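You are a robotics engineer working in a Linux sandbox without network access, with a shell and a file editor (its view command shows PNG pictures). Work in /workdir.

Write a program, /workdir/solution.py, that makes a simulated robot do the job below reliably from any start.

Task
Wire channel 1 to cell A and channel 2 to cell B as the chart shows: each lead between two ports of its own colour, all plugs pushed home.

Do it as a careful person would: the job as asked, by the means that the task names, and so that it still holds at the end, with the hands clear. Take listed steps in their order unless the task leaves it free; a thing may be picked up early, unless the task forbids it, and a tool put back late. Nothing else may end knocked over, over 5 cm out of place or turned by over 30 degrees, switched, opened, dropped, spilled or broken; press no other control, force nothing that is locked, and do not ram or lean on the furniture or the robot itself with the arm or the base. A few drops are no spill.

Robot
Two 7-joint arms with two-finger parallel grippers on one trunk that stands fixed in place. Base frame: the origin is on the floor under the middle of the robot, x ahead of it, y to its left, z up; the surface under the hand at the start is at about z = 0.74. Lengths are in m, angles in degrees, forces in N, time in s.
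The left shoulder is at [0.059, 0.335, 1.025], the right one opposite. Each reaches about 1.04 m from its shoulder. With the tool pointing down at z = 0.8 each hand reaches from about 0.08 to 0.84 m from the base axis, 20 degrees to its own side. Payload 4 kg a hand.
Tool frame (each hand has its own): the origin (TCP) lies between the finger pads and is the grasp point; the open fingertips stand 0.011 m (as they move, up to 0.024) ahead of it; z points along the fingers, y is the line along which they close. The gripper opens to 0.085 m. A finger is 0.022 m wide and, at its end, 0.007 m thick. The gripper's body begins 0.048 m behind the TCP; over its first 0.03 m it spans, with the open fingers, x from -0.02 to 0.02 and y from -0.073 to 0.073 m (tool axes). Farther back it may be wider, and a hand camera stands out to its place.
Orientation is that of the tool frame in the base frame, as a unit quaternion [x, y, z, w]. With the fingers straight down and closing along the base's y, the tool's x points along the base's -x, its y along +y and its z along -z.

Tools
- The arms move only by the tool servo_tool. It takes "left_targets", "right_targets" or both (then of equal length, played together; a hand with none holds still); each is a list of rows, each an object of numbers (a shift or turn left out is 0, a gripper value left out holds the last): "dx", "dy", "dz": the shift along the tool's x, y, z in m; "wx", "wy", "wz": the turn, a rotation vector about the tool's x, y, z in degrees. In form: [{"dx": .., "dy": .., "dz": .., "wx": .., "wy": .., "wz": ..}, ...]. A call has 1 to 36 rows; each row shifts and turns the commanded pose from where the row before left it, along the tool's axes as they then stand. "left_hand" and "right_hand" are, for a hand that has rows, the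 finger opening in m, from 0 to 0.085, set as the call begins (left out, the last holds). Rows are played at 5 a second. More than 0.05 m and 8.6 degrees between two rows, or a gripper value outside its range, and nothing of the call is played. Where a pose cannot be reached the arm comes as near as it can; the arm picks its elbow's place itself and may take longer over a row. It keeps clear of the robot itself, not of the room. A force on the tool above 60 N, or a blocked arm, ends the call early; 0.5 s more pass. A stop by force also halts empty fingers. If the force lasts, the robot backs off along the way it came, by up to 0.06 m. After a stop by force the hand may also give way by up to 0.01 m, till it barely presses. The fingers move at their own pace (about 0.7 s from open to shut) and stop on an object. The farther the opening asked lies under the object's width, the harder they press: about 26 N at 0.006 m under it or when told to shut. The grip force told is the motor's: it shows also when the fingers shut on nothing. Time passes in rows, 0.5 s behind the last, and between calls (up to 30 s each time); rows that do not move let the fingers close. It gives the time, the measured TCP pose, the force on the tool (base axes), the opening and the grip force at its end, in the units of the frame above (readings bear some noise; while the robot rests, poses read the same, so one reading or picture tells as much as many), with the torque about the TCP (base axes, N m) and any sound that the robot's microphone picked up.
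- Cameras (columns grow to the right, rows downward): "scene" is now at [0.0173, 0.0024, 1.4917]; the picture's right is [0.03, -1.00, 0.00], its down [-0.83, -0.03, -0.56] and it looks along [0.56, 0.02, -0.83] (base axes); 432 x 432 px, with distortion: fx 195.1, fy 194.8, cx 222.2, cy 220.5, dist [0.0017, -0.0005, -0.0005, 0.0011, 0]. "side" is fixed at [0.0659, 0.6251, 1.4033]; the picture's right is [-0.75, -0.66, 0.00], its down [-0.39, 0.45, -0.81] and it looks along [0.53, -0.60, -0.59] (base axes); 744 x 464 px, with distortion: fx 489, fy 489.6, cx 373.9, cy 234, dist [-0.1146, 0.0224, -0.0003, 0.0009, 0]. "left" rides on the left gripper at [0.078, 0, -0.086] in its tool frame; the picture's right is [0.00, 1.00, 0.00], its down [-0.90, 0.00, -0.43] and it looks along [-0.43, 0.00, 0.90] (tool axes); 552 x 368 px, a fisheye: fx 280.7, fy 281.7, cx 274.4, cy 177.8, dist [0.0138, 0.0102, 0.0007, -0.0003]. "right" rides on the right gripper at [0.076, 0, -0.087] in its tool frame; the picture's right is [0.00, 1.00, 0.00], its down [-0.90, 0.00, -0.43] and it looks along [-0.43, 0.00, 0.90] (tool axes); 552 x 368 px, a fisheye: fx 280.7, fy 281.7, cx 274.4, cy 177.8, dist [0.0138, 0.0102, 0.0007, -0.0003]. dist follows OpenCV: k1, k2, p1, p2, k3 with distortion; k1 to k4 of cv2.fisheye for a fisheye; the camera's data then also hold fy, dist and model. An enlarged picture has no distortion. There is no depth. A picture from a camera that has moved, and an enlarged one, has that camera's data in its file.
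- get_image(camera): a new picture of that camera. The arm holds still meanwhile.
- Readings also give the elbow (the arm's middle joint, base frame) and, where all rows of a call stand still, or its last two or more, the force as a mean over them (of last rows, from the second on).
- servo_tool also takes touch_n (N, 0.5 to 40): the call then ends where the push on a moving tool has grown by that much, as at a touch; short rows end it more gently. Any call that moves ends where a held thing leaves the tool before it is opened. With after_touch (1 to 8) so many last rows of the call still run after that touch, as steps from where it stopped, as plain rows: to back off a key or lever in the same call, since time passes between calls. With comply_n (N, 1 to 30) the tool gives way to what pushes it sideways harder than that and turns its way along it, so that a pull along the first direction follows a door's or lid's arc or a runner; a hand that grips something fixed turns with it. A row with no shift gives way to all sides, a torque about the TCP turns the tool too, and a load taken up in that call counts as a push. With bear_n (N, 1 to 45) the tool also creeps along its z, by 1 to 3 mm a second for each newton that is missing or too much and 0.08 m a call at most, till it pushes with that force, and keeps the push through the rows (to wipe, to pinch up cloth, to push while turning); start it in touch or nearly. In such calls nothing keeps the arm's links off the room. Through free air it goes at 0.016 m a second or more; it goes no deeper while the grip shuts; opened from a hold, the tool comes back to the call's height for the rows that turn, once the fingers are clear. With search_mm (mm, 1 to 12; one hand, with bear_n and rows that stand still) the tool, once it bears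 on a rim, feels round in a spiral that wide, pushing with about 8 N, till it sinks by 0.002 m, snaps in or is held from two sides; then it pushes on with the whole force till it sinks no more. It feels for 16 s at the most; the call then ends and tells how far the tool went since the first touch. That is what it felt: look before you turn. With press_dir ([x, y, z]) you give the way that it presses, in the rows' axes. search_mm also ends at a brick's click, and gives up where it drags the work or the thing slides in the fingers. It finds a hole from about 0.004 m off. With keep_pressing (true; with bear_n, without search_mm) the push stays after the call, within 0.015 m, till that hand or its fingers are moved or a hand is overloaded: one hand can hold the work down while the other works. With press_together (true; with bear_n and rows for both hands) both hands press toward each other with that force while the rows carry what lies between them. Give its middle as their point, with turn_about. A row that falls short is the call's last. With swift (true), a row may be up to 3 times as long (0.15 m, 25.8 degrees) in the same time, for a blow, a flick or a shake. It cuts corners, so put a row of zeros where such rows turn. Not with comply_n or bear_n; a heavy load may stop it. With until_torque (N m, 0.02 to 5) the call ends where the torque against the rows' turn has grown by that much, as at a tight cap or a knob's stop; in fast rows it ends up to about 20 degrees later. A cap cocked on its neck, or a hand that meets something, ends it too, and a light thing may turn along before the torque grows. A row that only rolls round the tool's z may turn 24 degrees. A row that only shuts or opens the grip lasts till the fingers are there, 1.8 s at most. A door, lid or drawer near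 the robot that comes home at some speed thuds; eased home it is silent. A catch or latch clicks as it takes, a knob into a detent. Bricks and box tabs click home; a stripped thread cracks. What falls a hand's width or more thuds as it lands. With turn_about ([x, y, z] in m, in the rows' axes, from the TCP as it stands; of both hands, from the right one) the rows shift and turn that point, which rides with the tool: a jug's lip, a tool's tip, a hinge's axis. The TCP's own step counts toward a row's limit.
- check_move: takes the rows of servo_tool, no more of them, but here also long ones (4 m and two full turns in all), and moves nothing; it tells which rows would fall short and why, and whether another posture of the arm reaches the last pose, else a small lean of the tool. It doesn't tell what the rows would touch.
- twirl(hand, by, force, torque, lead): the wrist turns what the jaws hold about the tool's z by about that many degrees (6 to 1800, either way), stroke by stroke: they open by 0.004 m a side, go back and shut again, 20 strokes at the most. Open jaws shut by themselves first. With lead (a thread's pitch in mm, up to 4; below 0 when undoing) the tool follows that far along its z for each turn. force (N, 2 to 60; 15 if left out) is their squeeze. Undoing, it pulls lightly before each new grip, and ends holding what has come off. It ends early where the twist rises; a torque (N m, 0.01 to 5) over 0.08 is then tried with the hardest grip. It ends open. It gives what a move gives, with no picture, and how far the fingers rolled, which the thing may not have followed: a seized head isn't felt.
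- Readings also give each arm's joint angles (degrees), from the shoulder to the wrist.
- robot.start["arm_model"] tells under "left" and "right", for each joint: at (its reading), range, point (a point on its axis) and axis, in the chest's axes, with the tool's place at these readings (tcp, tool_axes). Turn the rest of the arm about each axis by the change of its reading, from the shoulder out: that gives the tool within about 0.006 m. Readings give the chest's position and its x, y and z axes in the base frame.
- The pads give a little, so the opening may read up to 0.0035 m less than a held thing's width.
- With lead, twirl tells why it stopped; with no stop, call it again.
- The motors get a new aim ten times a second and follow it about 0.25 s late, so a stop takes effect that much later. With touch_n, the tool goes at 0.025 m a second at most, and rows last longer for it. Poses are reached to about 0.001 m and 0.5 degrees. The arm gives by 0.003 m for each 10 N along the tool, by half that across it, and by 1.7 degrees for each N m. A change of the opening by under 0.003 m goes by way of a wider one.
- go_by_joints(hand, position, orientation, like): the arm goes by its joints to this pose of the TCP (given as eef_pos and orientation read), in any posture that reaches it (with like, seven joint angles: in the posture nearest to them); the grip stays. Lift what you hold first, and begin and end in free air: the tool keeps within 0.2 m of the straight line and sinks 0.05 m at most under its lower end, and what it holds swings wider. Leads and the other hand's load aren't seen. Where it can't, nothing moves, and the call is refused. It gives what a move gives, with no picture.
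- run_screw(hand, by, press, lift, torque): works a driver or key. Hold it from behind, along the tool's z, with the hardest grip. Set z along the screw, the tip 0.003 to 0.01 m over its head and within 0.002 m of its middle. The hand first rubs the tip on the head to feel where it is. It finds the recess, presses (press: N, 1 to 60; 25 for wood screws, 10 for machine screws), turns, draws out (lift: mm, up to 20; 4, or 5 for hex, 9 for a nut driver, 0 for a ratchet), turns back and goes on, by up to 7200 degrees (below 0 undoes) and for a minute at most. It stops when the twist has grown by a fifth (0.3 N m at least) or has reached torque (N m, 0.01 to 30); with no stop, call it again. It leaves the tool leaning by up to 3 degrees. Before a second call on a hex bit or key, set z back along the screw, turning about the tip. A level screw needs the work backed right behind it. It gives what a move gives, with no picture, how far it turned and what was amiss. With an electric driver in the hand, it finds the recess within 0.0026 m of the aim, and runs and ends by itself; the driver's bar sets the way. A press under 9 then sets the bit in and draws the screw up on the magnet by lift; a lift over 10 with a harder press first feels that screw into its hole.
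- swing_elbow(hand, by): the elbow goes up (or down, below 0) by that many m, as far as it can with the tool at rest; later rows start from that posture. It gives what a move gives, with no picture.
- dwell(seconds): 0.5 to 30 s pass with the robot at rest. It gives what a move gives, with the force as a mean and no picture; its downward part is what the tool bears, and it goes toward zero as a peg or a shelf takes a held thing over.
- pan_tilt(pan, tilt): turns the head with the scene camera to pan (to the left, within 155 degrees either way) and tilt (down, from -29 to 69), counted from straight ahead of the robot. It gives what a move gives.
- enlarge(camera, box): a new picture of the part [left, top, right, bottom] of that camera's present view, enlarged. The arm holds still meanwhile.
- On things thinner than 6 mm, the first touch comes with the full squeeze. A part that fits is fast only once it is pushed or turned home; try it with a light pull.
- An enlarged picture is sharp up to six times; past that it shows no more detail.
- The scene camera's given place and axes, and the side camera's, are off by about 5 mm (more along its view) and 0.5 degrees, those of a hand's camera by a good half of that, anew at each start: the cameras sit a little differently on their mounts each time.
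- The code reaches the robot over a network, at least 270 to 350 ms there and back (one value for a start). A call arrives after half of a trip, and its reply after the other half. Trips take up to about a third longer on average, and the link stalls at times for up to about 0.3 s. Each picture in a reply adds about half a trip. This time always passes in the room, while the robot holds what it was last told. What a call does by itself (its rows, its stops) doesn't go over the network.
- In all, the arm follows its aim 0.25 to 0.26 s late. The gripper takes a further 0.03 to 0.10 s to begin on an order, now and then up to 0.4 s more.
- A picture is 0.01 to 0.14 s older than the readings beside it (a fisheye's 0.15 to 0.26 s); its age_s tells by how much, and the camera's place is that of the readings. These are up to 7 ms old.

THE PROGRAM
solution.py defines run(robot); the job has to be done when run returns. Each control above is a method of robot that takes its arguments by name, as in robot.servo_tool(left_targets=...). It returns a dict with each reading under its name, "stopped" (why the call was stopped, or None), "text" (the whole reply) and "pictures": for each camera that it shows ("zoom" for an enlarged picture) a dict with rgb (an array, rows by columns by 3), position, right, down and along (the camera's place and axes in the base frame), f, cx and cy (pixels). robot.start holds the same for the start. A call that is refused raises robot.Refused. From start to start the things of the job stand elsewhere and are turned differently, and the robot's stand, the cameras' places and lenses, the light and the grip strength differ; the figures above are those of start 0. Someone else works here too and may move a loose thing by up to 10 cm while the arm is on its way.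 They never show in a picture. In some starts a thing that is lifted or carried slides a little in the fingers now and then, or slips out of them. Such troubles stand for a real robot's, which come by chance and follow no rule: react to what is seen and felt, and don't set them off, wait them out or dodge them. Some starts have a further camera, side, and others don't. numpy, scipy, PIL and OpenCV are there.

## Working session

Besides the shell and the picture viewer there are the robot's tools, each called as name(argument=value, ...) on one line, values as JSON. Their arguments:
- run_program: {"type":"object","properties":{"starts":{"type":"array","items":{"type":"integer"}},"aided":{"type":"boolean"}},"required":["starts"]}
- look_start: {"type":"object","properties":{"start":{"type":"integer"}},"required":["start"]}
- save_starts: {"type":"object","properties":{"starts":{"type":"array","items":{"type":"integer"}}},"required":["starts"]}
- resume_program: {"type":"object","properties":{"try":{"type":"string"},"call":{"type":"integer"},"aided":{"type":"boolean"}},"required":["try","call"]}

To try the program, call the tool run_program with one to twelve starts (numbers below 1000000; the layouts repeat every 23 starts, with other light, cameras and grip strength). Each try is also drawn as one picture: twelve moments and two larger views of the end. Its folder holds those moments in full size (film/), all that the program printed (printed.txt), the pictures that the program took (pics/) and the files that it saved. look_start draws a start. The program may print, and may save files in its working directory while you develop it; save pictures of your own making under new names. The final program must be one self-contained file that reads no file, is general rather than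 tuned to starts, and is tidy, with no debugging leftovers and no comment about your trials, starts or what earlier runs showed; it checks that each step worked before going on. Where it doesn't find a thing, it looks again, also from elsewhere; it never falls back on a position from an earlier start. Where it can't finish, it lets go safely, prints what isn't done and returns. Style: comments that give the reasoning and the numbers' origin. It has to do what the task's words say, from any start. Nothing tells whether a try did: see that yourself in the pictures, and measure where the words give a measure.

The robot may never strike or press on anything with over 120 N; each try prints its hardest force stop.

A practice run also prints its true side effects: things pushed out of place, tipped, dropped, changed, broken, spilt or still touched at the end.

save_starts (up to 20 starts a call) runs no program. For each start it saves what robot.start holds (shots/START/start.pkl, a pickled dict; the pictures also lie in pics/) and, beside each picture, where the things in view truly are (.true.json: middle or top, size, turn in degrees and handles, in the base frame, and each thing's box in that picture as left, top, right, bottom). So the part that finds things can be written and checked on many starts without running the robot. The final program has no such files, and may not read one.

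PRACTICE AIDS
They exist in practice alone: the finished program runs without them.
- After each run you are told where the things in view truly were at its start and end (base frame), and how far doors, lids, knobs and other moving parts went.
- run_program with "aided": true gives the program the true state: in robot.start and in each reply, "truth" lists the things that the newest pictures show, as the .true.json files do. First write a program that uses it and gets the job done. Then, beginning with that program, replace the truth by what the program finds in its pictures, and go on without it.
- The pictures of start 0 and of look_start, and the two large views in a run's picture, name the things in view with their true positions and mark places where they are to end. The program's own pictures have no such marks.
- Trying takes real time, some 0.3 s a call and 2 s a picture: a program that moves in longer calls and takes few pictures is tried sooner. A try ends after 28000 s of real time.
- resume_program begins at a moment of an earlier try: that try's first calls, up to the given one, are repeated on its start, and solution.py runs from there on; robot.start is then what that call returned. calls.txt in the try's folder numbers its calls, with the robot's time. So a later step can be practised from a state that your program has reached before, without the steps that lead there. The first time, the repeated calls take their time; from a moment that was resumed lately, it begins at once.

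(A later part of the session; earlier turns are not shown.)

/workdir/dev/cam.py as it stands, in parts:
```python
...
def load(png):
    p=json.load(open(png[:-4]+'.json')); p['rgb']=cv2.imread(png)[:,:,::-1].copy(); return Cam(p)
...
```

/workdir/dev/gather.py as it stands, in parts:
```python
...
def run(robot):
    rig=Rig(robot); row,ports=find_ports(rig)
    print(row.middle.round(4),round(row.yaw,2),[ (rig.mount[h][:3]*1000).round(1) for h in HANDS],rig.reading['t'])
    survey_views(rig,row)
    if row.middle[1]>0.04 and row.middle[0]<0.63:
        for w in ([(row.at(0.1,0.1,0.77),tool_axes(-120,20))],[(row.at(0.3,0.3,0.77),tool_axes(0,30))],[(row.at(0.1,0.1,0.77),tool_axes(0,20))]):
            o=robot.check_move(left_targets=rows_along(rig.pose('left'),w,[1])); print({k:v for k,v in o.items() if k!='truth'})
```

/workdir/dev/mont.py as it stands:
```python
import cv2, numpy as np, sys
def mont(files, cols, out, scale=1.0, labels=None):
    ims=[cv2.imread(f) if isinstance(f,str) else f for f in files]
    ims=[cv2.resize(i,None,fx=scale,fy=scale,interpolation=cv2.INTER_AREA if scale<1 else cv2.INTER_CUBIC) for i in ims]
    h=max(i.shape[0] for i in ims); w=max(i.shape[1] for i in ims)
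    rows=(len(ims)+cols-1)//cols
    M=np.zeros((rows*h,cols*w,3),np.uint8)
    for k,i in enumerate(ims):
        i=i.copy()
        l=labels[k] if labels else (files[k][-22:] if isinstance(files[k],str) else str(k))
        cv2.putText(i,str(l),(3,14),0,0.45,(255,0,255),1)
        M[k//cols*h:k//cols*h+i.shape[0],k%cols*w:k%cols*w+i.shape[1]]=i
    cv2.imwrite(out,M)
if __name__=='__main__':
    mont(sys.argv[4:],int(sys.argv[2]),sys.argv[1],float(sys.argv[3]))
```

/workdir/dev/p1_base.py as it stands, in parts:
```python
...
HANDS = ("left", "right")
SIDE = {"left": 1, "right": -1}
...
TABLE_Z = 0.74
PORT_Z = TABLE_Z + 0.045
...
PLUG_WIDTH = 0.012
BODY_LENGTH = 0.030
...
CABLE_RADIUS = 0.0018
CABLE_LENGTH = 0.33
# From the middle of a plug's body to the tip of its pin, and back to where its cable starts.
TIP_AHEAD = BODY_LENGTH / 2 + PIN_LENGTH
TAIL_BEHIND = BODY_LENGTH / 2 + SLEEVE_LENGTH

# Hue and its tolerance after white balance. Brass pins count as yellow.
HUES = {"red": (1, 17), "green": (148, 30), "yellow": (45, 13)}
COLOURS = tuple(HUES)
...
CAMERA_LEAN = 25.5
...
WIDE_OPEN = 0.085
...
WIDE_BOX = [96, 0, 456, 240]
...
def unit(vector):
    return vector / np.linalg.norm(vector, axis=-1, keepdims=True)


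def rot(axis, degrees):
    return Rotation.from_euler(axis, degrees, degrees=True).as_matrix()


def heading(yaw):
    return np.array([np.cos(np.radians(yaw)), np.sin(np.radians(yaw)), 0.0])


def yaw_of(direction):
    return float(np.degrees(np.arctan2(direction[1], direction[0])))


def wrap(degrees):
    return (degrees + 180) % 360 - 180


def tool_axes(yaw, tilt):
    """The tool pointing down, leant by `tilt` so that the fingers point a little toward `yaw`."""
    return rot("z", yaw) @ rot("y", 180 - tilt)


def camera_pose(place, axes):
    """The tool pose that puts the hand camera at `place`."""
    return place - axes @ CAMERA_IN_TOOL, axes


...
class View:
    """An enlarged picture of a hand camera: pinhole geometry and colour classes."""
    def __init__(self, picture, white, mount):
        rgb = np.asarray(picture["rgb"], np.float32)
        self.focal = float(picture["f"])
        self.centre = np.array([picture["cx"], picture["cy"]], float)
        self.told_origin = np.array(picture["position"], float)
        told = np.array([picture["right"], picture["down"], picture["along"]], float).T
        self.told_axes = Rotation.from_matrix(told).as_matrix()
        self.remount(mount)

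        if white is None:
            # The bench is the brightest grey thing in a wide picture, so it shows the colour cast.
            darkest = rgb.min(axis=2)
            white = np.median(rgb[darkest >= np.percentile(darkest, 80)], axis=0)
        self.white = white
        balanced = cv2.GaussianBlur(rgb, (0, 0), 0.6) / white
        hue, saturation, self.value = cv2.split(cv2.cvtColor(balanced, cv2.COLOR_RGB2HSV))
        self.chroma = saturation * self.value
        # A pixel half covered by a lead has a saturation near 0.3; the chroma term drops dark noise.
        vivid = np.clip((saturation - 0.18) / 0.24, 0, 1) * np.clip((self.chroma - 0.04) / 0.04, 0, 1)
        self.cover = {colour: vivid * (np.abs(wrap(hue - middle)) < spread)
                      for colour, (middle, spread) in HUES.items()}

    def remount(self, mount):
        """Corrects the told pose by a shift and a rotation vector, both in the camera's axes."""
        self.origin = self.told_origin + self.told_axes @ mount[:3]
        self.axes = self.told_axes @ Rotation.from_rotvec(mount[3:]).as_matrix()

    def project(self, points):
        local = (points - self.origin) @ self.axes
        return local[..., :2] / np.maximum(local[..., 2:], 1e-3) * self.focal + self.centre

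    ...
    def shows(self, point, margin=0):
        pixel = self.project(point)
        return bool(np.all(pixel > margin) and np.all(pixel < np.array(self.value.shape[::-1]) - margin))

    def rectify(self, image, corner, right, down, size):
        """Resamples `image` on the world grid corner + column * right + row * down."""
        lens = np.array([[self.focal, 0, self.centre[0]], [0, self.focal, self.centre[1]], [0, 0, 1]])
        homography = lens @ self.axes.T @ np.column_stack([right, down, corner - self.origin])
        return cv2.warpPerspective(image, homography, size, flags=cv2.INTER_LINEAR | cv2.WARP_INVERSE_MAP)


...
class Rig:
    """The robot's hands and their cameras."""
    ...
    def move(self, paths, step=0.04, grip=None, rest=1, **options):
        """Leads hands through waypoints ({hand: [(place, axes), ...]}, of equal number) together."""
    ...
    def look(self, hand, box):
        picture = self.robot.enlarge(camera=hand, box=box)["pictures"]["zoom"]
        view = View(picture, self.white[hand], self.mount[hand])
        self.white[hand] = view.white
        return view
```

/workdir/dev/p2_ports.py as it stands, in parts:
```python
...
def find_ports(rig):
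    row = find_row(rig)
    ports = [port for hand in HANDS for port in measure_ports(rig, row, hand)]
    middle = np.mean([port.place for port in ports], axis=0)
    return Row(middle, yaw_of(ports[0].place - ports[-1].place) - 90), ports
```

```bash
cd /workdir/dev; cat > p3_scene.py <<'E'


# --------------------------------------------------------------------------------------- plugs

@dataclass(eq=False)
class Plug:
    """`place` is the middle of the body; the axes' x runs along the pin."""
    colour: str
    place: np.ndarray
    axes: np.ndarray
    misfit: float = 0.0
    port: Port = None
    cable: np.ndarray = None
    partner: "Plug" = None

    @property
    def yaw(self):
        return yaw_of(self.axes[:, 0])

    def along(self, distance):
        return self.place + np.multiply.outer(distance, self.axes[:, 0])


def plug_axes(yaw, pitch=0.0, roll=0.0):
    return Rotation.from_euler("ZYX", [yaw, pitch, roll], degrees=True).as_matrix()


# The parts of a plug, each the convex hull of some balls: (centres, radii).
EDGE_RADIUS = 0.0018
BODY = (np.array(list(itertools.product((-1, 1), repeat=3)))
        * (np.array([BODY_LENGTH, PLUG_WIDTH, PLUG_WIDTH]) / 2 - EDGE_RADIUS), np.full(8, EDGE_RADIUS))
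SLEEVE = (np.array([[-BODY_LENGTH / 2, 0, 0], [0.001 - TAIL_BEHIND, 0, 0]]), np.array([0.0036, 0.0024]))
STUB = (np.array([[-TAIL_BEHIND, 0, 0], [-TAIL_BEHIND - 0.012, 0, 0]]), np.full(2, CABLE_RADIUS))
PIN = (np.array([[BODY_LENGTH / 2, 0, 0], [TIP_AHEAD - 0.002, 0, 0]]), np.full(2, 0.002))
COMPASS = np.array([heading(angle)[:2] for angle in range(0, 360, 30)])


def outside(view, pixels, part, place, axes):
    """How many pixels lie between each pixel and the outline of a part (below 0: inside)."""
    centres = place + part[0] @ axes.T
    spots = view.project(centres)
    radii = part[1] * view.focal / np.maximum((centres - view.origin) @ view.axes[:, 2], 1e-3)
    corners = spots[cv2.convexHull(np.float32(spots), returnPoints=False).ravel()]
    edges = unit(np.roll(corners, 1, axis=0) - corners + 1e-9)[:, ::-1] * [1, -1]
    normals = np.concatenate([edges, -edges, COMPASS])
    return (pixels @ normals.T - (spots @ normals.T + radii[:, None]).max(axis=0)).max(axis=1)


class Outline:
    """The pixels round a plug in one view, for comparing with the outline that a pose gives."""

    def __init__(self, view, plug, margin):
        self.view = view
        scale = view.scale(plug.place)
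        spots = view.project(plug.along(np.array([-TAIL_BEHIND, TIP_AHEAD])))
        # About 0.8 mm between samples is as fine as the fit needs, whatever the picture's scale.
        self.stride = max(1, int(round(0.0008 * scale)))
        reach = (margin + PLUG_WIDTH) * scale
        low = np.maximum(spots.min(axis=0) - reach, 0).astype(int)
        high = np.minimum(spots.max(axis=0) + reach, view.value.shape[::-1]).astype(int)
        pixels = np.mgrid[low[0]:high[0]:self.stride, low[1]:high[1]:self.stride].reshape(2, -1).T
        near = np.min([outside(view, pixels, part, plug.place, plug.axes) for part in (BODY, SLEEVE, PIN)], axis=0)
        self.pixels = pixels[near < margin * scale]
        at = (self.pixels[:, 1], self.pixels[:, 0])
        self.own = view.cover[plug.colour][at]
        self.others = sum(view.cover[colour][at] for colour in COLOURS if colour != plug.colour)
        self.brass = view.cover["yellow"][at]
        self.yellow = plug.colour == "yellow"

    def misses(self, place, axes):
        def inside(*parts):
            gap = np.min([outside(self.view, self.pixels, part, place, axes) for part in parts], axis=0)
            return np.clip(0.5 - gap / (2.0 * self.stride), 0, 1)

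        plastic, pin = inside(BODY, SLEEVE, STUB), inside(PIN)
        pin = np.minimum(pin, 1 - plastic)
        # Another colour may be a cable lying across the plug, so it says nothing either way.
        body_miss = (plastic + pin * self.yellow - self.own) * (1 - self.others)
        pin_miss = 0 * pin if self.yellow else pin * (1 - self.brass - self.own)
        return np.concatenate([body_miss, pin_miss])


def fit_plug(views, guess, give, margin=0.005):
    """Moves `guess` until its outline matches the views.

    `give` is how far it may plausibly move: along and about its own x, y, z (metres, degrees).
    The result's misfit is the mismatched area as a share of the body's.
    """
    outlines = [Outline(view, guess, margin) for view in views]
    give = np.array(give, float)
    free = give > 0

    def posed(x):
        change = np.zeros(6)
        change[free] = x * give[free]
        return (guess.place + guess.axes @ change[:3],
                guess.axes @ Rotation.from_rotvec(change[3:], degrees=True).as_matrix())

    def misses(x):
        return np.concatenate([outline.misses(*posed(x)) for outline in outlines] + [x])

    def slopes(x):
        here = misses(x)
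        return np.column_stack([(misses(x + step) - here) / 0.02 for step in 0.02 * np.eye(len(x))])

    fit = least_squares(misses, np.zeros(free.sum()), slopes, max_nfev=15, ftol=2e-3)
    area = sum(BODY_LENGTH * PLUG_WIDTH * (line.view.scale(guess.place) / line.stride) ** 2 for line in outlines)
    return Plug(guess.colour, *posed(fit.x), misfit=float(np.sum(fit.fun[:-len(fit.x)] ** 2) / area))


def plug_pattern(yaw, grain):
    """A plug seen from above on a map whose rows run back and whose columns run to the right.

    Its product with a colour's map is 1 on a clean plug and under 0.4 on cables.
    """
    reach = int(0.045 / grain)
    back, right = np.mgrid[-reach:reach + 1, -reach:reach + 1] * grain
    cos, sin = heading(yaw)[:2]
    along, across = -back * cos - right * sin, np.abs(back * sin - right * cos)
    lengthwise = np.abs(along) < BODY_LENGTH / 2
    zones = ((0.9, lengthwise & (across < PLUG_WIDTH / 2)),
             (0.1, (along < -BODY_LENGTH / 2) & (along > -0.042) & (across < CABLE_RADIUS)),
             (-0.3, lengthwise & (np.abs(across - 0.009) < 0.002)),
             (-0.2, (np.abs(np.abs(along) - 0.021) < 0.004) & (np.abs(across - 0.006) < 0.002)))
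    return np.float32(sum(weight * zone / zone.sum() for weight, zone in zones))


# --------------------------------------------------------------------------------------- scene

class Scene:
    """What lies in front of the boxes: coloured voxels, the plugs, and the cables that join them."""

    GRAIN = 0.00125
    DEPTH, HALF_WIDTH = 0.38, 0.45
    # The layers start under the bench, so that the middle of a lying cable's smear is its height.
    LAYERS = np.arange(TABLE_Z - 0.009, TABLE_Z + 0.075, 0.003)

    def __init__(self, row, views, seated):
        """`seated` lists the ports into which a plug has been pushed."""
        self.row, self.views = row, views
        self.carve()
        self.plugs = [plug for port in seated if (plug := self.plug_in(port))]
        for colour in COLOURS:
            self.find_loose(colour)
            self.pair(colour)

    def cell(self, points):
        """(row, column) on the maps."""
        return np.stack([self.row.before(points), self.HALF_WIDTH - self.row.left(points)], -1) / self.GRAIN

    def point(self, line, column, z):
        return self.row.at(line * self.GRAIN, self.HALF_WIDTH - column * self.GRAIN, z)

    def read(self, image, points):
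        cells = np.clip(np.rint(self.cell(points)).astype(int), 0, np.array(image.shape) - 1)
        return image[cells[..., 0], cells[..., 1]]

    def carve(self):
        """Keeps the voxels that two views see in one colour and no view sees as bare."""
        size = (int(2 * self.HALF_WIDTH / self.GRAIN), int(self.DEPTH / self.GRAIN))
        right, back = self.GRAIN * heading(self.row.yaw - 90), -self.GRAIN * heading(self.row.yaw)
        evidence = []
        for view in self.views:
            covers = [view.cover[colour] for colour in COLOURS]
            bare = np.clip(1 - sum(covers), 0, 1)
            # From 4.5 degrees under the camera's axis on, its own fingers may hide the bench.
            bare[int(view.centre[1] + 0.08 * view.focal):] = 0
            evidence.append(np.uint8(np.dstack(covers + [bare]) * 32))
        voxels = []
        for z in self.LAYERS:
            votes = sum(view.rectify(image, self.point(0, 0, z), right, back, size)
                        for view, image in zip(self.views, evidence)).transpose(2, 0, 1)
            most = votes[:3].max(axis=0)
            voxels.append((votes[:3] == most) & (most > 48) & (votes[3] < 8 + most // 4))
        voxels = np.array(voxels)
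        # The rings on the faces are not things on the bench.
        voxels[:, :, :int(0.004 / self.GRAIN)] = False
        counts = voxels.sum(axis=0)
        heights = np.einsum("z,zcrk->crk", np.float32(self.LAYERS), voxels) / np.maximum(counts, 1)
        self.maps = dict(zip(COLOURS, np.float32(counts > 0)))
        self.heights = dict(zip(COLOURS, np.maximum(heights, TABLE_Z + CABLE_RADIUS)))

    def views_of(self, place):
        """The three views that look most nearly straight down on a place."""
        views = [view for view in self.views if view.shows(place, 20)]
        return sorted(views, key=lambda view: np.linalg.norm((view.origin - place)[:2]))[:3]

    def plug_in(self, port):
        """The plug that stands in a port, or None if it has come out."""
        home = Plug(port.colour, port.place - BODY_LENGTH / 2 * port.inward, plug_axes(yaw_of(port.inward)), port=port)
        body = home.along(np.linspace(-0.02, 0.008, 15))
        there = self.read(self.heights[port.colour], body) > PORT_Z - 0.018
        return home if there.mean() > 0.4 else None

    def find_loose(self, colour):
        own = self.maps[colour].copy()
        for plug in self.plugs:
            if plug.port and plug.colour == colour:
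                self.blank(own, plug, 0.009)
        # A cable of another colour may cover part of a plug: count it as half.
        image = np.maximum(own, 0.5 * np.max([self.maps[other] for other in COLOURS if other != colour], axis=0))
        yaws = np.arange(0, 360, 10)
        patterns = np.array([plug_pattern(yaw, self.GRAIN) for yaw in yaws])
        reach = patterns.shape[1] // 2
        cells = np.argwhere(cv2.blur(own, (7, 7)) > 0.62)
        windows = np.lib.stride_tricks.sliding_window_view(np.pad(image, reach), patterns.shape[1:])
        scores = np.concatenate([np.tensordot(windows[part[:, 0], part[:, 1]], patterns, axes=([1, 2], [1, 2]))
                                 for part in np.array_split(cells, 1 + len(cells) // 1000)])
        found = []
        for _ in range(8):
            if not scores.size or scores.max() < 0.5:
                break
            index, turn = np.unravel_index(scores.argmax(), scores.shape)
            line, column = cells[index]
            z = np.median(self.heights[colour][max(line - 2, 0):line + 3, max(column - 2, 0):column + 3])
            place = self.point(line, column, max(z, TABLE_Z + PLUG_WIDTH / 2))
            views = self.views_of(place)
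            plug = Plug(colour, place, plug_axes(self.row.yaw + yaws[turn]))
            if len(views) > 1:
                plug = min((fit_plug(views, Plug(colour, place, plug_axes(plug.yaw + flip)),
                                     (0.005, 0.005, 0.008, 15, 6, 10)) for flip in (0, 180)),
                           key=lambda fit: fit.misfit)
                found.append(plug)
            taken = np.ones(own.shape, np.float32)
            self.blank(taken, plug, 0.008)
            scores[taken[cells[:, 0], cells[:, 1]] == 0] = 0
            scores[index] = 0
        loose = 4 - sum(plug.colour == colour for plug in self.plugs)
        self.plugs += [plug for plug in sorted(found, key=lambda fit: fit.misfit)[:loose] if plug.misfit < 0.6]

    def blank(self, image, plug, radius):
        """Clears a plug from a map."""
        ends = np.rint(self.cell(plug.along(np.array([-0.018, 0.018])))).astype(int)[:, ::-1]
        cv2.line(image, tuple(map(int, ends[0])), tuple(map(int, ends[1])), 0, int(2 * radius / self.GRAIN))

    def pair(self, colour):
        """Joins the plugs of one colour two and two, by the cables that run between them."""
        plugs = [plug for plug in self.plugs if plug.colour == colour]
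        own = self.maps[colour].copy()
        for plug in plugs:
            self.blank(own, plug, 0.006)
        gap = cv2.distanceTransform(np.uint8(own == 0), cv2.DIST_L2, 3) * self.GRAIN
        covered = np.max(list(self.maps.values()), axis=0) > 0
        # Cost of a step: none on the cable's middle, a little where something else may hide it.
        cost = np.minimum(0.2 * (1 - cv2.blur(own, (3, 3))) + np.minimum(gap / 0.003, 1.5), np.where(covered, 0.5, 9))
        routes = {}
        for plug in plugs:
            for other, route in self.follow(plug, [other for other in plugs if other is not plug], cost).items():
                routes[plug, other] = route
        best = (0.0, ())
        for order in itertools.permutations(plugs):
            pairs = [pair for pair in zip(order[::2], order[1::2]) if pair in routes and routes[pair][0] < 30]
            gain = sum(30 - routes[pair][0] for pair in pairs)
            if gain > best[0]:
                best = (gain, pairs)
        for first, second in best[1]:
            cable = routes[first, second][1]
            seen = self.read(self.maps[colour], cable) > 0
            steps = np.arange(len(cable))
            if seen.any():
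                cable[:, 2] = np.interp(steps, steps[seen], self.read(self.heights[colour], cable[seen]))
            first.partner, first.cable, second.partner, second.cable = second, cable, first, cable[::-1]

    def follow(self, plug, others, cost):
        """Beam search along the cable. For each plug that it reaches: (cost, points on the way)."""
        step = 0.005
        turns = np.radians([0, -5, 5, -11, 11, -20, 20, -32, 32])
        paths = plug.along(np.array([[-TAIL_BEHIND]]))
        angles, costs = np.radians([plug.yaw + 180]), np.zeros(1)
        routes = {}
        for count in range(1, int(1.12 * CABLE_LENGTH / step)):
            parents = np.repeat(np.arange(len(paths)), len(turns))
            angles = np.add.outer(angles, turns).ravel()
            ways = np.column_stack([np.cos(angles), np.sin(angles), 0 * angles])
            ends = paths[parents, -1] + step * ways
            # Cables bend gently, so at a crossing the straight way on is the cheap one.
            costs = np.add.outer(costs, 2.5 * turns ** 2).ravel() + self.read(cost, ends)
            order = np.argsort(costs)
            states = np.column_stack([ends[order, :2] / 0.002, angles[order] / 0.12]).round()
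            keep = order[np.sort(np.unique(states, axis=0, return_index=True)[1])[:300]]
            paths = np.concatenate([paths[parents[keep]], ends[keep, None]], axis=1)
            angles, costs, ways = angles[keep], costs[keep], ways[keep]
            for other in others:
                miss = np.linalg.norm((paths[:, -1] - other.along(-TAIL_BEHIND))[:, :2], axis=1)
                # Seen from above a cable that rises to a port is up to a tenth shorter.
                total = costs + (max(abs(count * step / CABLE_LENGTH - 0.98) - 0.05, 0) / 0.03) ** 2
                total = np.where((miss < step) & (ways @ other.axes[:, 0] > 0.6), total, np.inf)
                if total.min() < routes.get(other, (np.inf,))[0]:
                    routes[other] = (total.min(), paths[total.argmin()].copy())
        return routes


def survey_views(rig, row):
    """Three views with each hand, set in a triangle so that cables of any direction get a height."""
    views = []
    for before, left in ((0.21, 0.08), (0.11, 0.0), (0.21, -0.08)):
        z = TABLE_Z + 0.36
        # The ports come just above the fingertips, which leaves the rest of the picture to the bench.
        tilt = np.degrees(np.arctan2(before, z - PORT_Z)) - CAMERA_LEAN - 3
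        axes = rot("z", row.yaw) @ rot("x", -100 * left) @ tool_axes(0, tilt)
        rig.move({hand: [camera_pose(row.at(before, 0.16 * SIDE[hand] + left, z), axes)] for hand in HANDS},
                 grip=WIDE_OPEN, rest=2)
        views += [rig.look(hand, WIDE_BOX) for hand in HANDS]
    return views
E
cat > replay.py <<'E'
import pickle,cv2,numpy as np,glob,time,sys
class End(Exception): pass
class Replay:
    Refused=RuntimeError
    def __init__(s,d):
        s.start,s.log=pickle.load(open(d+'/log.pkl','rb')); s.i=0
    def out(s,i):
        o=dict(s.log[i][2])
        o['pictures']={c:{k:(cv2.imdecode(v,1) if k=='rgb' else v) for k,v in p.items()} for c,p in o.get('pictures',{}).items()}
        return o
    def __getattr__(s,name):
        def call(**kw):
            if s.i>=len(s.log) or s.log[s.i][0]!=name: raise End(f'{s.i} {name}')
            s.i+=1; return s.out(s.i-1)
        return call
    def truth(s,i0,i1):
        T={}
        for l in s.log[i0:i1]:
            for t in l[2].get('truth') or []:
                if 'plug' in t['name']: T[tuple(t['centre'])]=t
        return list(T.values())
BGR={'red':(40,40,220),'green':(60,160,30),'yellow':(30,190,230)}
def draw(S,sc,k=1.5):
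    im=np.full(sc.maps['red'].shape+(3,),235,np.uint8)
    H=np.zeros(im.shape[:2])
    for c in sc.maps:
        m=(sc.maps[c]>0)&(sc.heights[c]>=H); H[m]=sc.heights[c][m]
        im[m]=np.clip(np.array(BGR[c])*(1-np.clip((sc.heights[c][m,None]-0.745)/0.09,0,0.6)),0,255)
    im=cv2.resize(im,None,fx=k,fy=k,interpolation=cv2.INTER_NEAREST)
    px=lambda p:((sc.cell(p)[...,::-1]+0.5)*k).astype(np.int32)
    for p in sc.plugs:
        q=p.place+np.array([[.015,.006,0],[.031,0,0],[.015,-.006,0],[-.015,-.006,0],[-.015,.006,0]])@p.axes.T
        cv2.polylines(im,[px(q)],True,(255,0,0) if p.port is None else (255,0,255),1)
        if p.cable is not None:
            for u in px(p.cable[::2]): cv2.circle(im,tuple(map(int,u)),1,(0,0,0),-1)
    return im
E
cat > t_scene.py <<'E'
from replay import *
import types
S=types.ModuleType('S'); sys.modules['S']=S; exec(''.join(open(f).read() for f in ('p1_base.py','p2_ports.py','p3_scene.py')),S.__dict__)
ims=[]
for d in sorted(glob.glob('../runs/007_*')):
    r=Replay(d); rig=S.Rig(r); row,ports=S.find_ports(rig); i0=r.i
    V=S.survey_views(rig,row); t=time.time(); sc=S.Scene(row,V,[]); dt=time.time()-t
    E=[]
    for t in r.truth(i0,r.i):
        p=min(sc.plugs,key=lambda p:np.linalg.norm(p.along(0.0025)-t['centre']))
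        E.append(np.r_[p.axes.T@(p.along(0.0025)-t['centre'])*1000,S.wrap(p.yaw-t['yaw']-90)])
    E=np.array(E)
    print(d[-8:],'%.1fs'%dt,len(sc.plugs),'mean',E.mean(0).round(1),'max',np.abs(E).max(0).round(1),'misfit',np.round([p.misfit for p in sc.plugs],2),'len',[len(p.cable) if p.cable is not None else None for p in sc.plugs])
    ims.append(draw(S,sc,1.25))
from mont import mont
mont(ims,2,'m.png')
E
python3 t_scene.py
```

```text
7_start0 20.5s 12 mean [ 6.2 18.1  0.1  0.2] max [ 36.5 106.7   5.7   2.3] misfit [0.08 0.08 0.09 0.1  0.1  0.1  0.13 0.14 0.07 0.08 0.08 0.08] len [69, 69, 68, 68, None, None, 68, 68, 67, 67, 68, 68]
_start17 16.0s 12 mean [-2.2 -0.3 -0.7 -1.4] max [ 2.7  1.5  2.2 15.2] misfit [0.1  0.11 0.11 0.12 0.16 0.16 0.16 0.18 0.09 0.09 0.09 0.09] len [68, 68, 68, 68, None, 68, 68, None, 68, 67, 68, 67]
_start18 19.6s 12 mean [-1.2 -0.9 -1.4 -0.3] max [2.3 1.5 3.  0.7] misfit [0.08 0.09 0.09 0.09 0.12 0.12 0.13 0.14 0.07 0.07 0.08 0.12] len [68, 68, 68, 68, 69, 69, 68, 68, 68, 68, 68, 68]
_start20 16.4s 12 mean [ 1.9 29.9  1.3  2.2] max [ 18.5 173.9  10.3   9.1] misfit [0.07 0.07 0.09 0.09 0.07 0.07 0.11 0.12 0.08 0.09 0.1  0.1 ] len [69, 69, 68, 68, None, None, 68, 68, 67, 68, 68, 67]
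7_start7 12.6s 12 mean [-0.1 -0.4 -0.6 -0. ] max [0.9 1.  1.4 0.6] misfit [0.08 0.08 0.09 0.11 0.12 0.12 0.14 0.15 0.07 0.08 0.08 0.08] len [69, 69, 68, 68, 68, 68, 68, 68, 67, 67, 68, 68]
7_start8 19.8s 12 mean [-0.7  4.5 -0.9  0. ] max [ 2.1 42.9  2.5  0.6] misfit [0.07 0.08 0.08 0.09 0.1  0.1  0.11 0.17 0.07 0.08 0.08 0.08] len [68, 68, 68, 68, 67, 67, None, None, 67, 67, 68, 68]
```

View /workdir/dev/m.png

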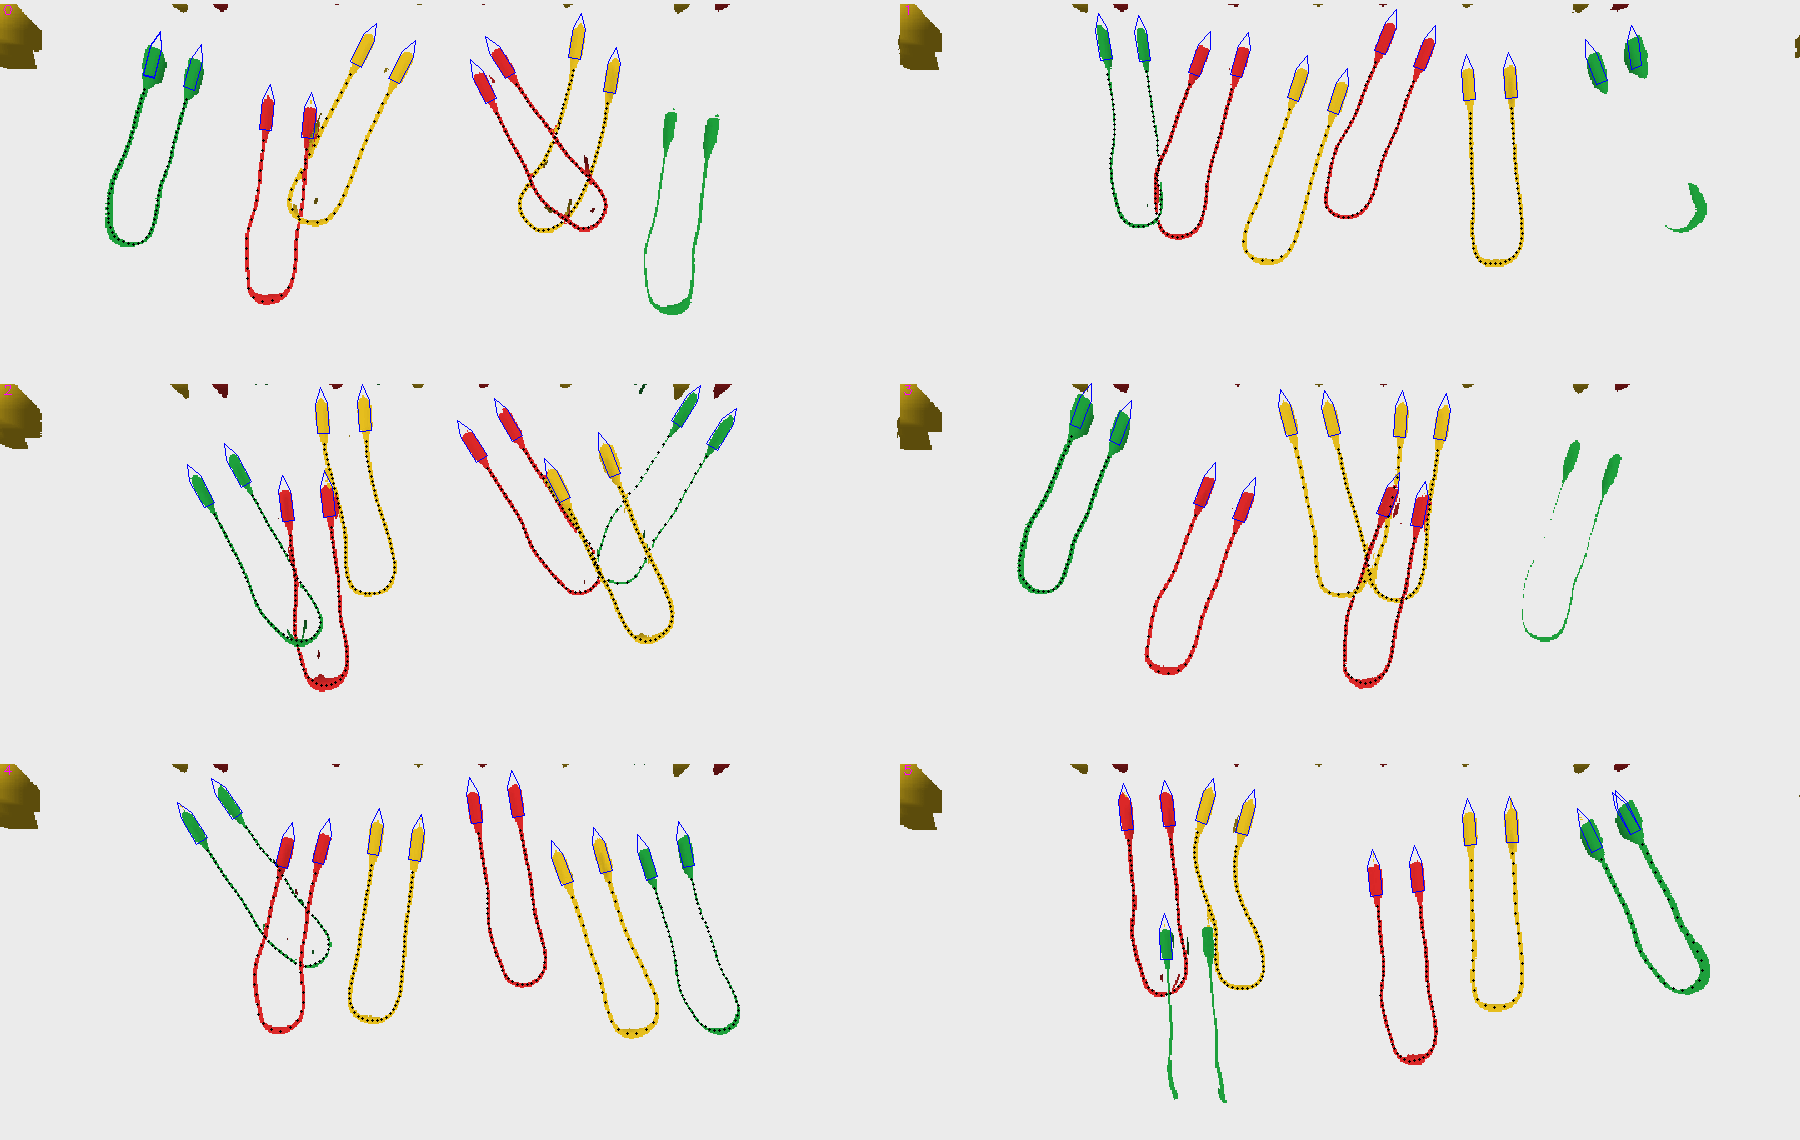

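```bash
cd /workdir/dev; cat > t2.py <<'E'
from replay import *
import types
S=types.ModuleType('S'); sys.modules['S']=S; exec(''.join(open(f).read() for f in ('p1_base.py','p2_ports.py','p3_scene.py')),S.__dict__)
ims=[]
np.set_printoptions(linewidth=200)
for d in ('../runs/007_start17','../runs/007_start20'):
    r=Replay(d); rig=S.Rig(r); row,ports=S.find_ports(rig); i0=r.i
    V=S.survey_views(rig,row)
    P=[r.out(i)['pictures']['zoom']['rgb'] for i in range(i0,r.i) if r.log[i][0]=='enlarge']
    ims+=[P[k][:,:,::-1] for k in (1,3,5)]
    v=V[3]; im=P[3]; print(v.white)
    t=[t for t in r.truth(i0,r.i) if t['name'][0]=='g']; t=min(t,key=lambda t:t['centre'][1])
    u=v.project(np.array(t['centre'])-0.06*S.heading(t['yaw']+90)).astype(int)
    print(im[u[1],u[0]-8:u[0]+9].T); print(v.cover['green'][u[1],u[0]-8:u[0]+9].round(1))
from mont import mont
mont(ims,3,'m.png')
import cProfile,pstats
cProfile.run('S.Scene(row,V,[])','prof'); pstats.Stats('prof').sort_stats('cumtime').print_stats(12)
E
python3 t2.py | cut -c1-150
```

```text
[197. 210. 196.]
[[171 170 167 162 158 154 147 129  90  67  59  73 105 127 137 147 155]
 [183 182 179 174 169 166 161 150 123 110 100 103 124 140 149 159 166]
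 [170 170 167 163 158 155 149 133  99  81  72  81 109 128 137 148 155]]
[0.  0.  0.  0.  0.  0.  0.  0.  0.1 0.6 0.7 0.2 0.  0.  0.  0.  0. ]
[180. 169. 155.]
[[191 190 187 182 174 168 160 118  74  64  60  92 127 141 158 173 181]
 [181 178 175 171 165 161 159 131 104 102  87 103 126 134 150 164 172]
 [167 165 163 159 152 148 143 109  75  70  60  83 112 122 138 152 159]]
[0.  0.  0.  0.  0.  0.  0.  0.  0.5 0.9 0.6 0.  0.  0.  0.  0.  0. ]
Mon Dec 21 16:18:33 2026    prof

         1785003 function calls in 23.771 seconds

   Ordered by: cumulative time
   List reduced from 329 to 12 due to restriction <12>

   ncalls  tottime  percall  cumtime  percall filename:lineno(function)
        1    0.000    0.000   23.771   23.771 {built-in method builtins.exec}
        1    0.000    0.000   23.771   23.771 <string>:1(<module>)
        1    0.000    0.000   23.771   23.771 <string>:545(__init__)
        3    0.028    0.009   17.431    5.810 <string>:602(find_loose)
       20    0.000    0.000   17.292    0.865 {built-in method builtins.min}
       60    0.001    0.000   17.292    0.288 <string>:627(<genexpr>)
       40    0.003    0.000   17.287    0.432 <string>:490(fit_plug)
     3188    0.106    0.000   15.876    0.005 <string>:506(misses)
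```

View /workdir/dev/m.png

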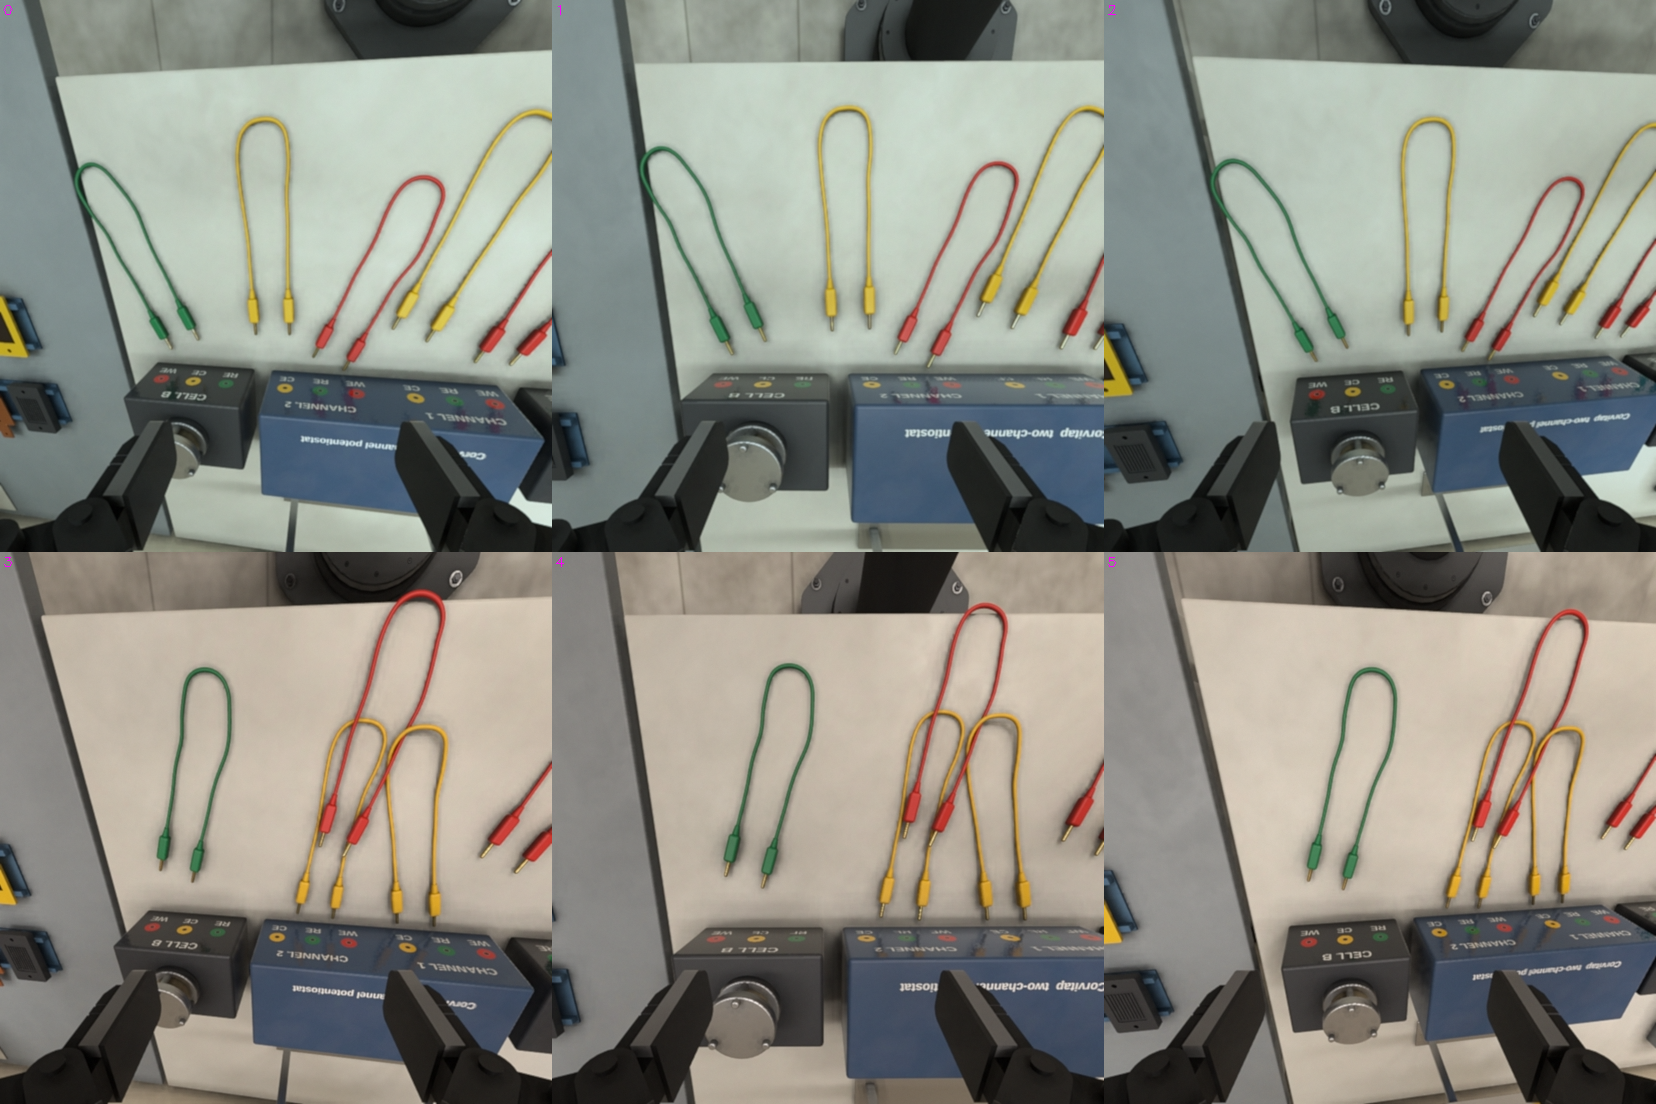

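```bash
cd /workdir/dev; python3 - <<'E'
import re
s=open('p1_base.py').read()
s=s.replace('''# Hue and its tolerance after white balance. Brass pins count as yellow.
HUES = {"red": (1, 17), "green": (148, 30), "yellow": (45, 13)}''','''# After white balance: hue, its tolerance, and the saturation of a pixel that the colour half
# covers on the pale bench. Brass pins count as yellow.
HUES = {"red": (1, 17, 0.30), "green": (145, 30, 0.18), "yellow": (45, 13, 0.32)}''')
a=s.index("        # A pixel half covered by a lead"); b=s.index("    def remount")
s=s[:a]+'''        # Dark pixels have a noisy hue, so a colour also needs some chroma.
        lit = np.clip((self.chroma - 0.04) / 0.04, 0, 1)
        self.cover = {colour: lit * (np.abs(wrap(hue - middle)) < spread) * np.clip(saturation / half - 0.5, 0, 1)
                      for colour, (middle, spread, half) in HUES.items()}

'''+s[b:]
s=s.replace("CABLE_LENGTH = 0.33","CABLE_LENGTH = 0.345")
open('p1_base.py','w').write(s)
s=open('p3_scene.py').read()
s=s.replace('''    return (pixels @ normals.T - (spots @ normals.T + radii[:, None]).max(axis=0)).max(axis=1)''','''    lines = np.column_stack([normals, -(normals @ spots.T + radii).max(axis=1)])
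    return (np.float32(lines) @ pixels).max(axis=0)''')
s=s.replace('''"""How many pixels lie between each pixel and the outline of a part (below 0: inside)."""''','''"""How far pixels (columns of x, y, 1) lie outside the outline of a part; below 0 inside it."""''')
s=s.replace('''        pixels = np.mgrid[low[0]:high[0]:self.stride, low[1]:high[1]:self.stride].reshape(2, -1).T
''','''        pixels = np.mgrid[low[0]:high[0]:self.stride, low[1]:high[1]:self.stride, 1:2].reshape(3, -1)
''')
s=s.replace('''        self.pixels = pixels[near < margin * scale]
        at = (self.pixels[:, 1], self.pixels[:, 0])''','''        pixels = pixels[:, near < margin * scale]
        self.pixels, at = np.ascontiguousarray(pixels, np.float32), (pixels[1], pixels[0])''')
s=s.replace('''            bare[int(view.centre[1] + 0.08 * view.focal):] = 0''','''            fingers = np.s_[int(view.centre[1] + 0.08 * view.focal):]
            bare[fingers] *= view.value[fingers] > 0.6''')
s=s.replace("its own fingers may hide the bench.","dark things may be its own fingers.")
s=s.replace("max_nfev=15, ftol=2e-3","max_nfev=10, ftol=0.01")
a=s.index("        found = []\n"); b=s.index("    def blank")
s=s[:a]+'''        loose = 4 - sum(plug.colour == colour for plug in self.plugs)
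        found = []
        for _ in range(loose + 5):
            if not scores.size or scores.max() < 0.45 or sum(plug.misfit < 0.15 for plug in found) == loose:
                break
            index, turn = np.unravel_index(scores.argmax(), scores.shape)
            line, column = cells[index]
            z = np.median(self.heights[colour][max(line - 2, 0):line + 3, max(column - 2, 0):column + 3])
            guess = Plug(colour, self.point(line, column, max(z, TABLE_Z + PLUG_WIDTH / 2)),
                         plug_axes(self.row.yaw + yaws[turn]))
            plug = self.fit_either_way(guess)
            if plug.misfit < 0.5 and all(np.linalg.norm(plug.place - other.place) > 0.011 for other in found):
                found.append(plug)
            untried = np.ones(own.shape, np.float32)
            self.blank(untried, plug, 0.008)
            self.blank(untried, guess, 0.004)
            scores[untried[cells[:, 0], cells[:, 1]] == 0] = 0
        self.plugs += sorted(found, key=lambda plug: plug.misfit)[:loose]

    def fit_either_way(self, guess):
        """The map hardly tells a plug's front from its back; the pin and sleeve in the views do."""
        views = self.views_of(guess.place)
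        if len(views) < 2:
            return Plug(guess.colour, guess.place, guess.axes, misfit=np.inf)
        fits = []
        for flip in (0, 180):
            fits.append(fit_plug(views, Plug(guess.colour, guess.place, plug_axes(guess.yaw + flip)), LYING_GIVE))
            if fits[0].misfit < 0.1:
                break
        return min(fits, key=lambda fit: fit.misfit)

'''+s[b:]
s=s.replace('''def outside(view''','''def outside(view''').replace('''COMPASS = np.array([heading(angle)[:2] for angle in range(0, 360, 30)])
''','''COMPASS = np.array([heading(angle)[:2] for angle in range(0, 360, 30)])
LYING_GIVE = (0.005, 0.005, 0.008, 15, 6, 10)
''')
open('p3_scene.py','w').write(s)
E
cat > load.py <<'E'
from replay import *
import types
from mont import mont
np.set_printoptions(linewidth=200,suppress=True)
S=types.ModuleType('S'); sys.modules['S']=S; exec(compile(''.join(open(f).read() for f in sorted(glob.glob('p[0-9]_*.py'))),'S','exec'),S.__dict__)
E
cat > t_dims.py <<'E'
from load import *
import itertools
from scipy.optimize import minimize
data=[]
for d in sorted(glob.glob('../runs/007_*')):
    r=Replay(d); rig=S.Rig(r); row,ports=S.find_ports(rig)
    VS=[S.View(r.out(i)['pictures']['zoom'],rig.white[l[1]['camera']],rig.mount[l[1]['camera']]) for i,l in enumerate(r.log) if l[0]=='enlarge']
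    for t in r.truth(0,len(r.log)):
        if t['centre'][2]>0.7465 or t['tilt']<90: continue
        ax=S.plug_axes(t['yaw']+90); p=S.Plug(t['name'].split()[0],np.array(t['centre'])-0.0025*ax[:,0],ax)
        V=sorted([v for v in VS if v.shows(p.place,70)],key=lambda v:np.linalg.norm(v.origin-p.place))[:4]
        if len(V)==4: data.append((p,[S.Outline(v,p,0.005) for v in V],V))
def setd(x):
    f,b,w,e,sl,r0,r1,tip,cr=x/1000
    S.BODY=(np.array([[xx,y*(w/2-e),z*(w/2-e)] for xx in (f-e,-b+e) for y in(-1,1) for z in(-1,1)]),np.full(8,e))
    S.SLEEVE=(np.array([[-b,0,0],[-sl,0,0]]),np.array([r0,r1])); S.STUB=(np.array([[-sl,0,0],[-sl-0.012,0,0]]),np.full(2,cr))
    S.PIN=(np.array([[f,0,0],[tip-0.002,0,0]]),np.full(2,0.002))
x0=np.array([15,15,12,1.8,25,3.6,2.4,31,1.8])
for col in S.COLOURS:
    D=[d for d in data if d[0].colour==col]
    def res(x):
        setd(x); return np.concatenate([o.misses(p.place,p.axes) for p,O,_ in D for o in O])
    s=S.least_squares(res,x0,diff_step=0.01,max_nfev=10); print(col,len(D),s.x.round(2))
E
python3 t_dims.py
```

```text
red 19 [15.46 17.54 12.77  4.69 25.08  3.8   2.77 23.96  2.09]
green 23 [15.4  17.8  12.72  5.24 26.71  3.78  1.94 24.03  2.02]
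yellow 10 [15.27 17.29 12.75  4.65 24.65  3.96  2.99 29.65  2.18]
```

```bash
cd /workdir/dev; cat > t3.py <<'E'
from load import *
import json
r=Replay('../runs/007_start0'); rig=S.Rig(r); row,ports=S.find_ports(rig)
def ld(png):
    p=json.load(open(png[:-4]+'.json')); p['rgb']=cv2.imread(png)[:,:,::-1].copy(); return S.View(p,rig.white['left'],rig.mount['left']),p['rgb'][:,:,::-1].copy()
v,im=ld('../runs/003_start0/pics/021_zoom.png')
out=[]
for c in ([0.55,0.301,0.746],[0.562,0.341,0.746]):
  for z in (0.006,0):
    a=S.heading(-17); l=S.heading(73); g=0.0001
    R=v.rectify(im,np.array(c)+[0,0,z]-0.04*a+0.012*l,a*g,-l*g,(800,240))
    for k in range(-35,36,5):
        cv2.line(R,(400+k*10,0),(400+k*10,25),(255,0,255)); cv2.putText(R,str(k),(390+k*10,40),0,0.4,(255,0,255))
    out.append(R)
mont(out,2,'m.png')
E
python3 t3.py
```

```text
(no output)
```

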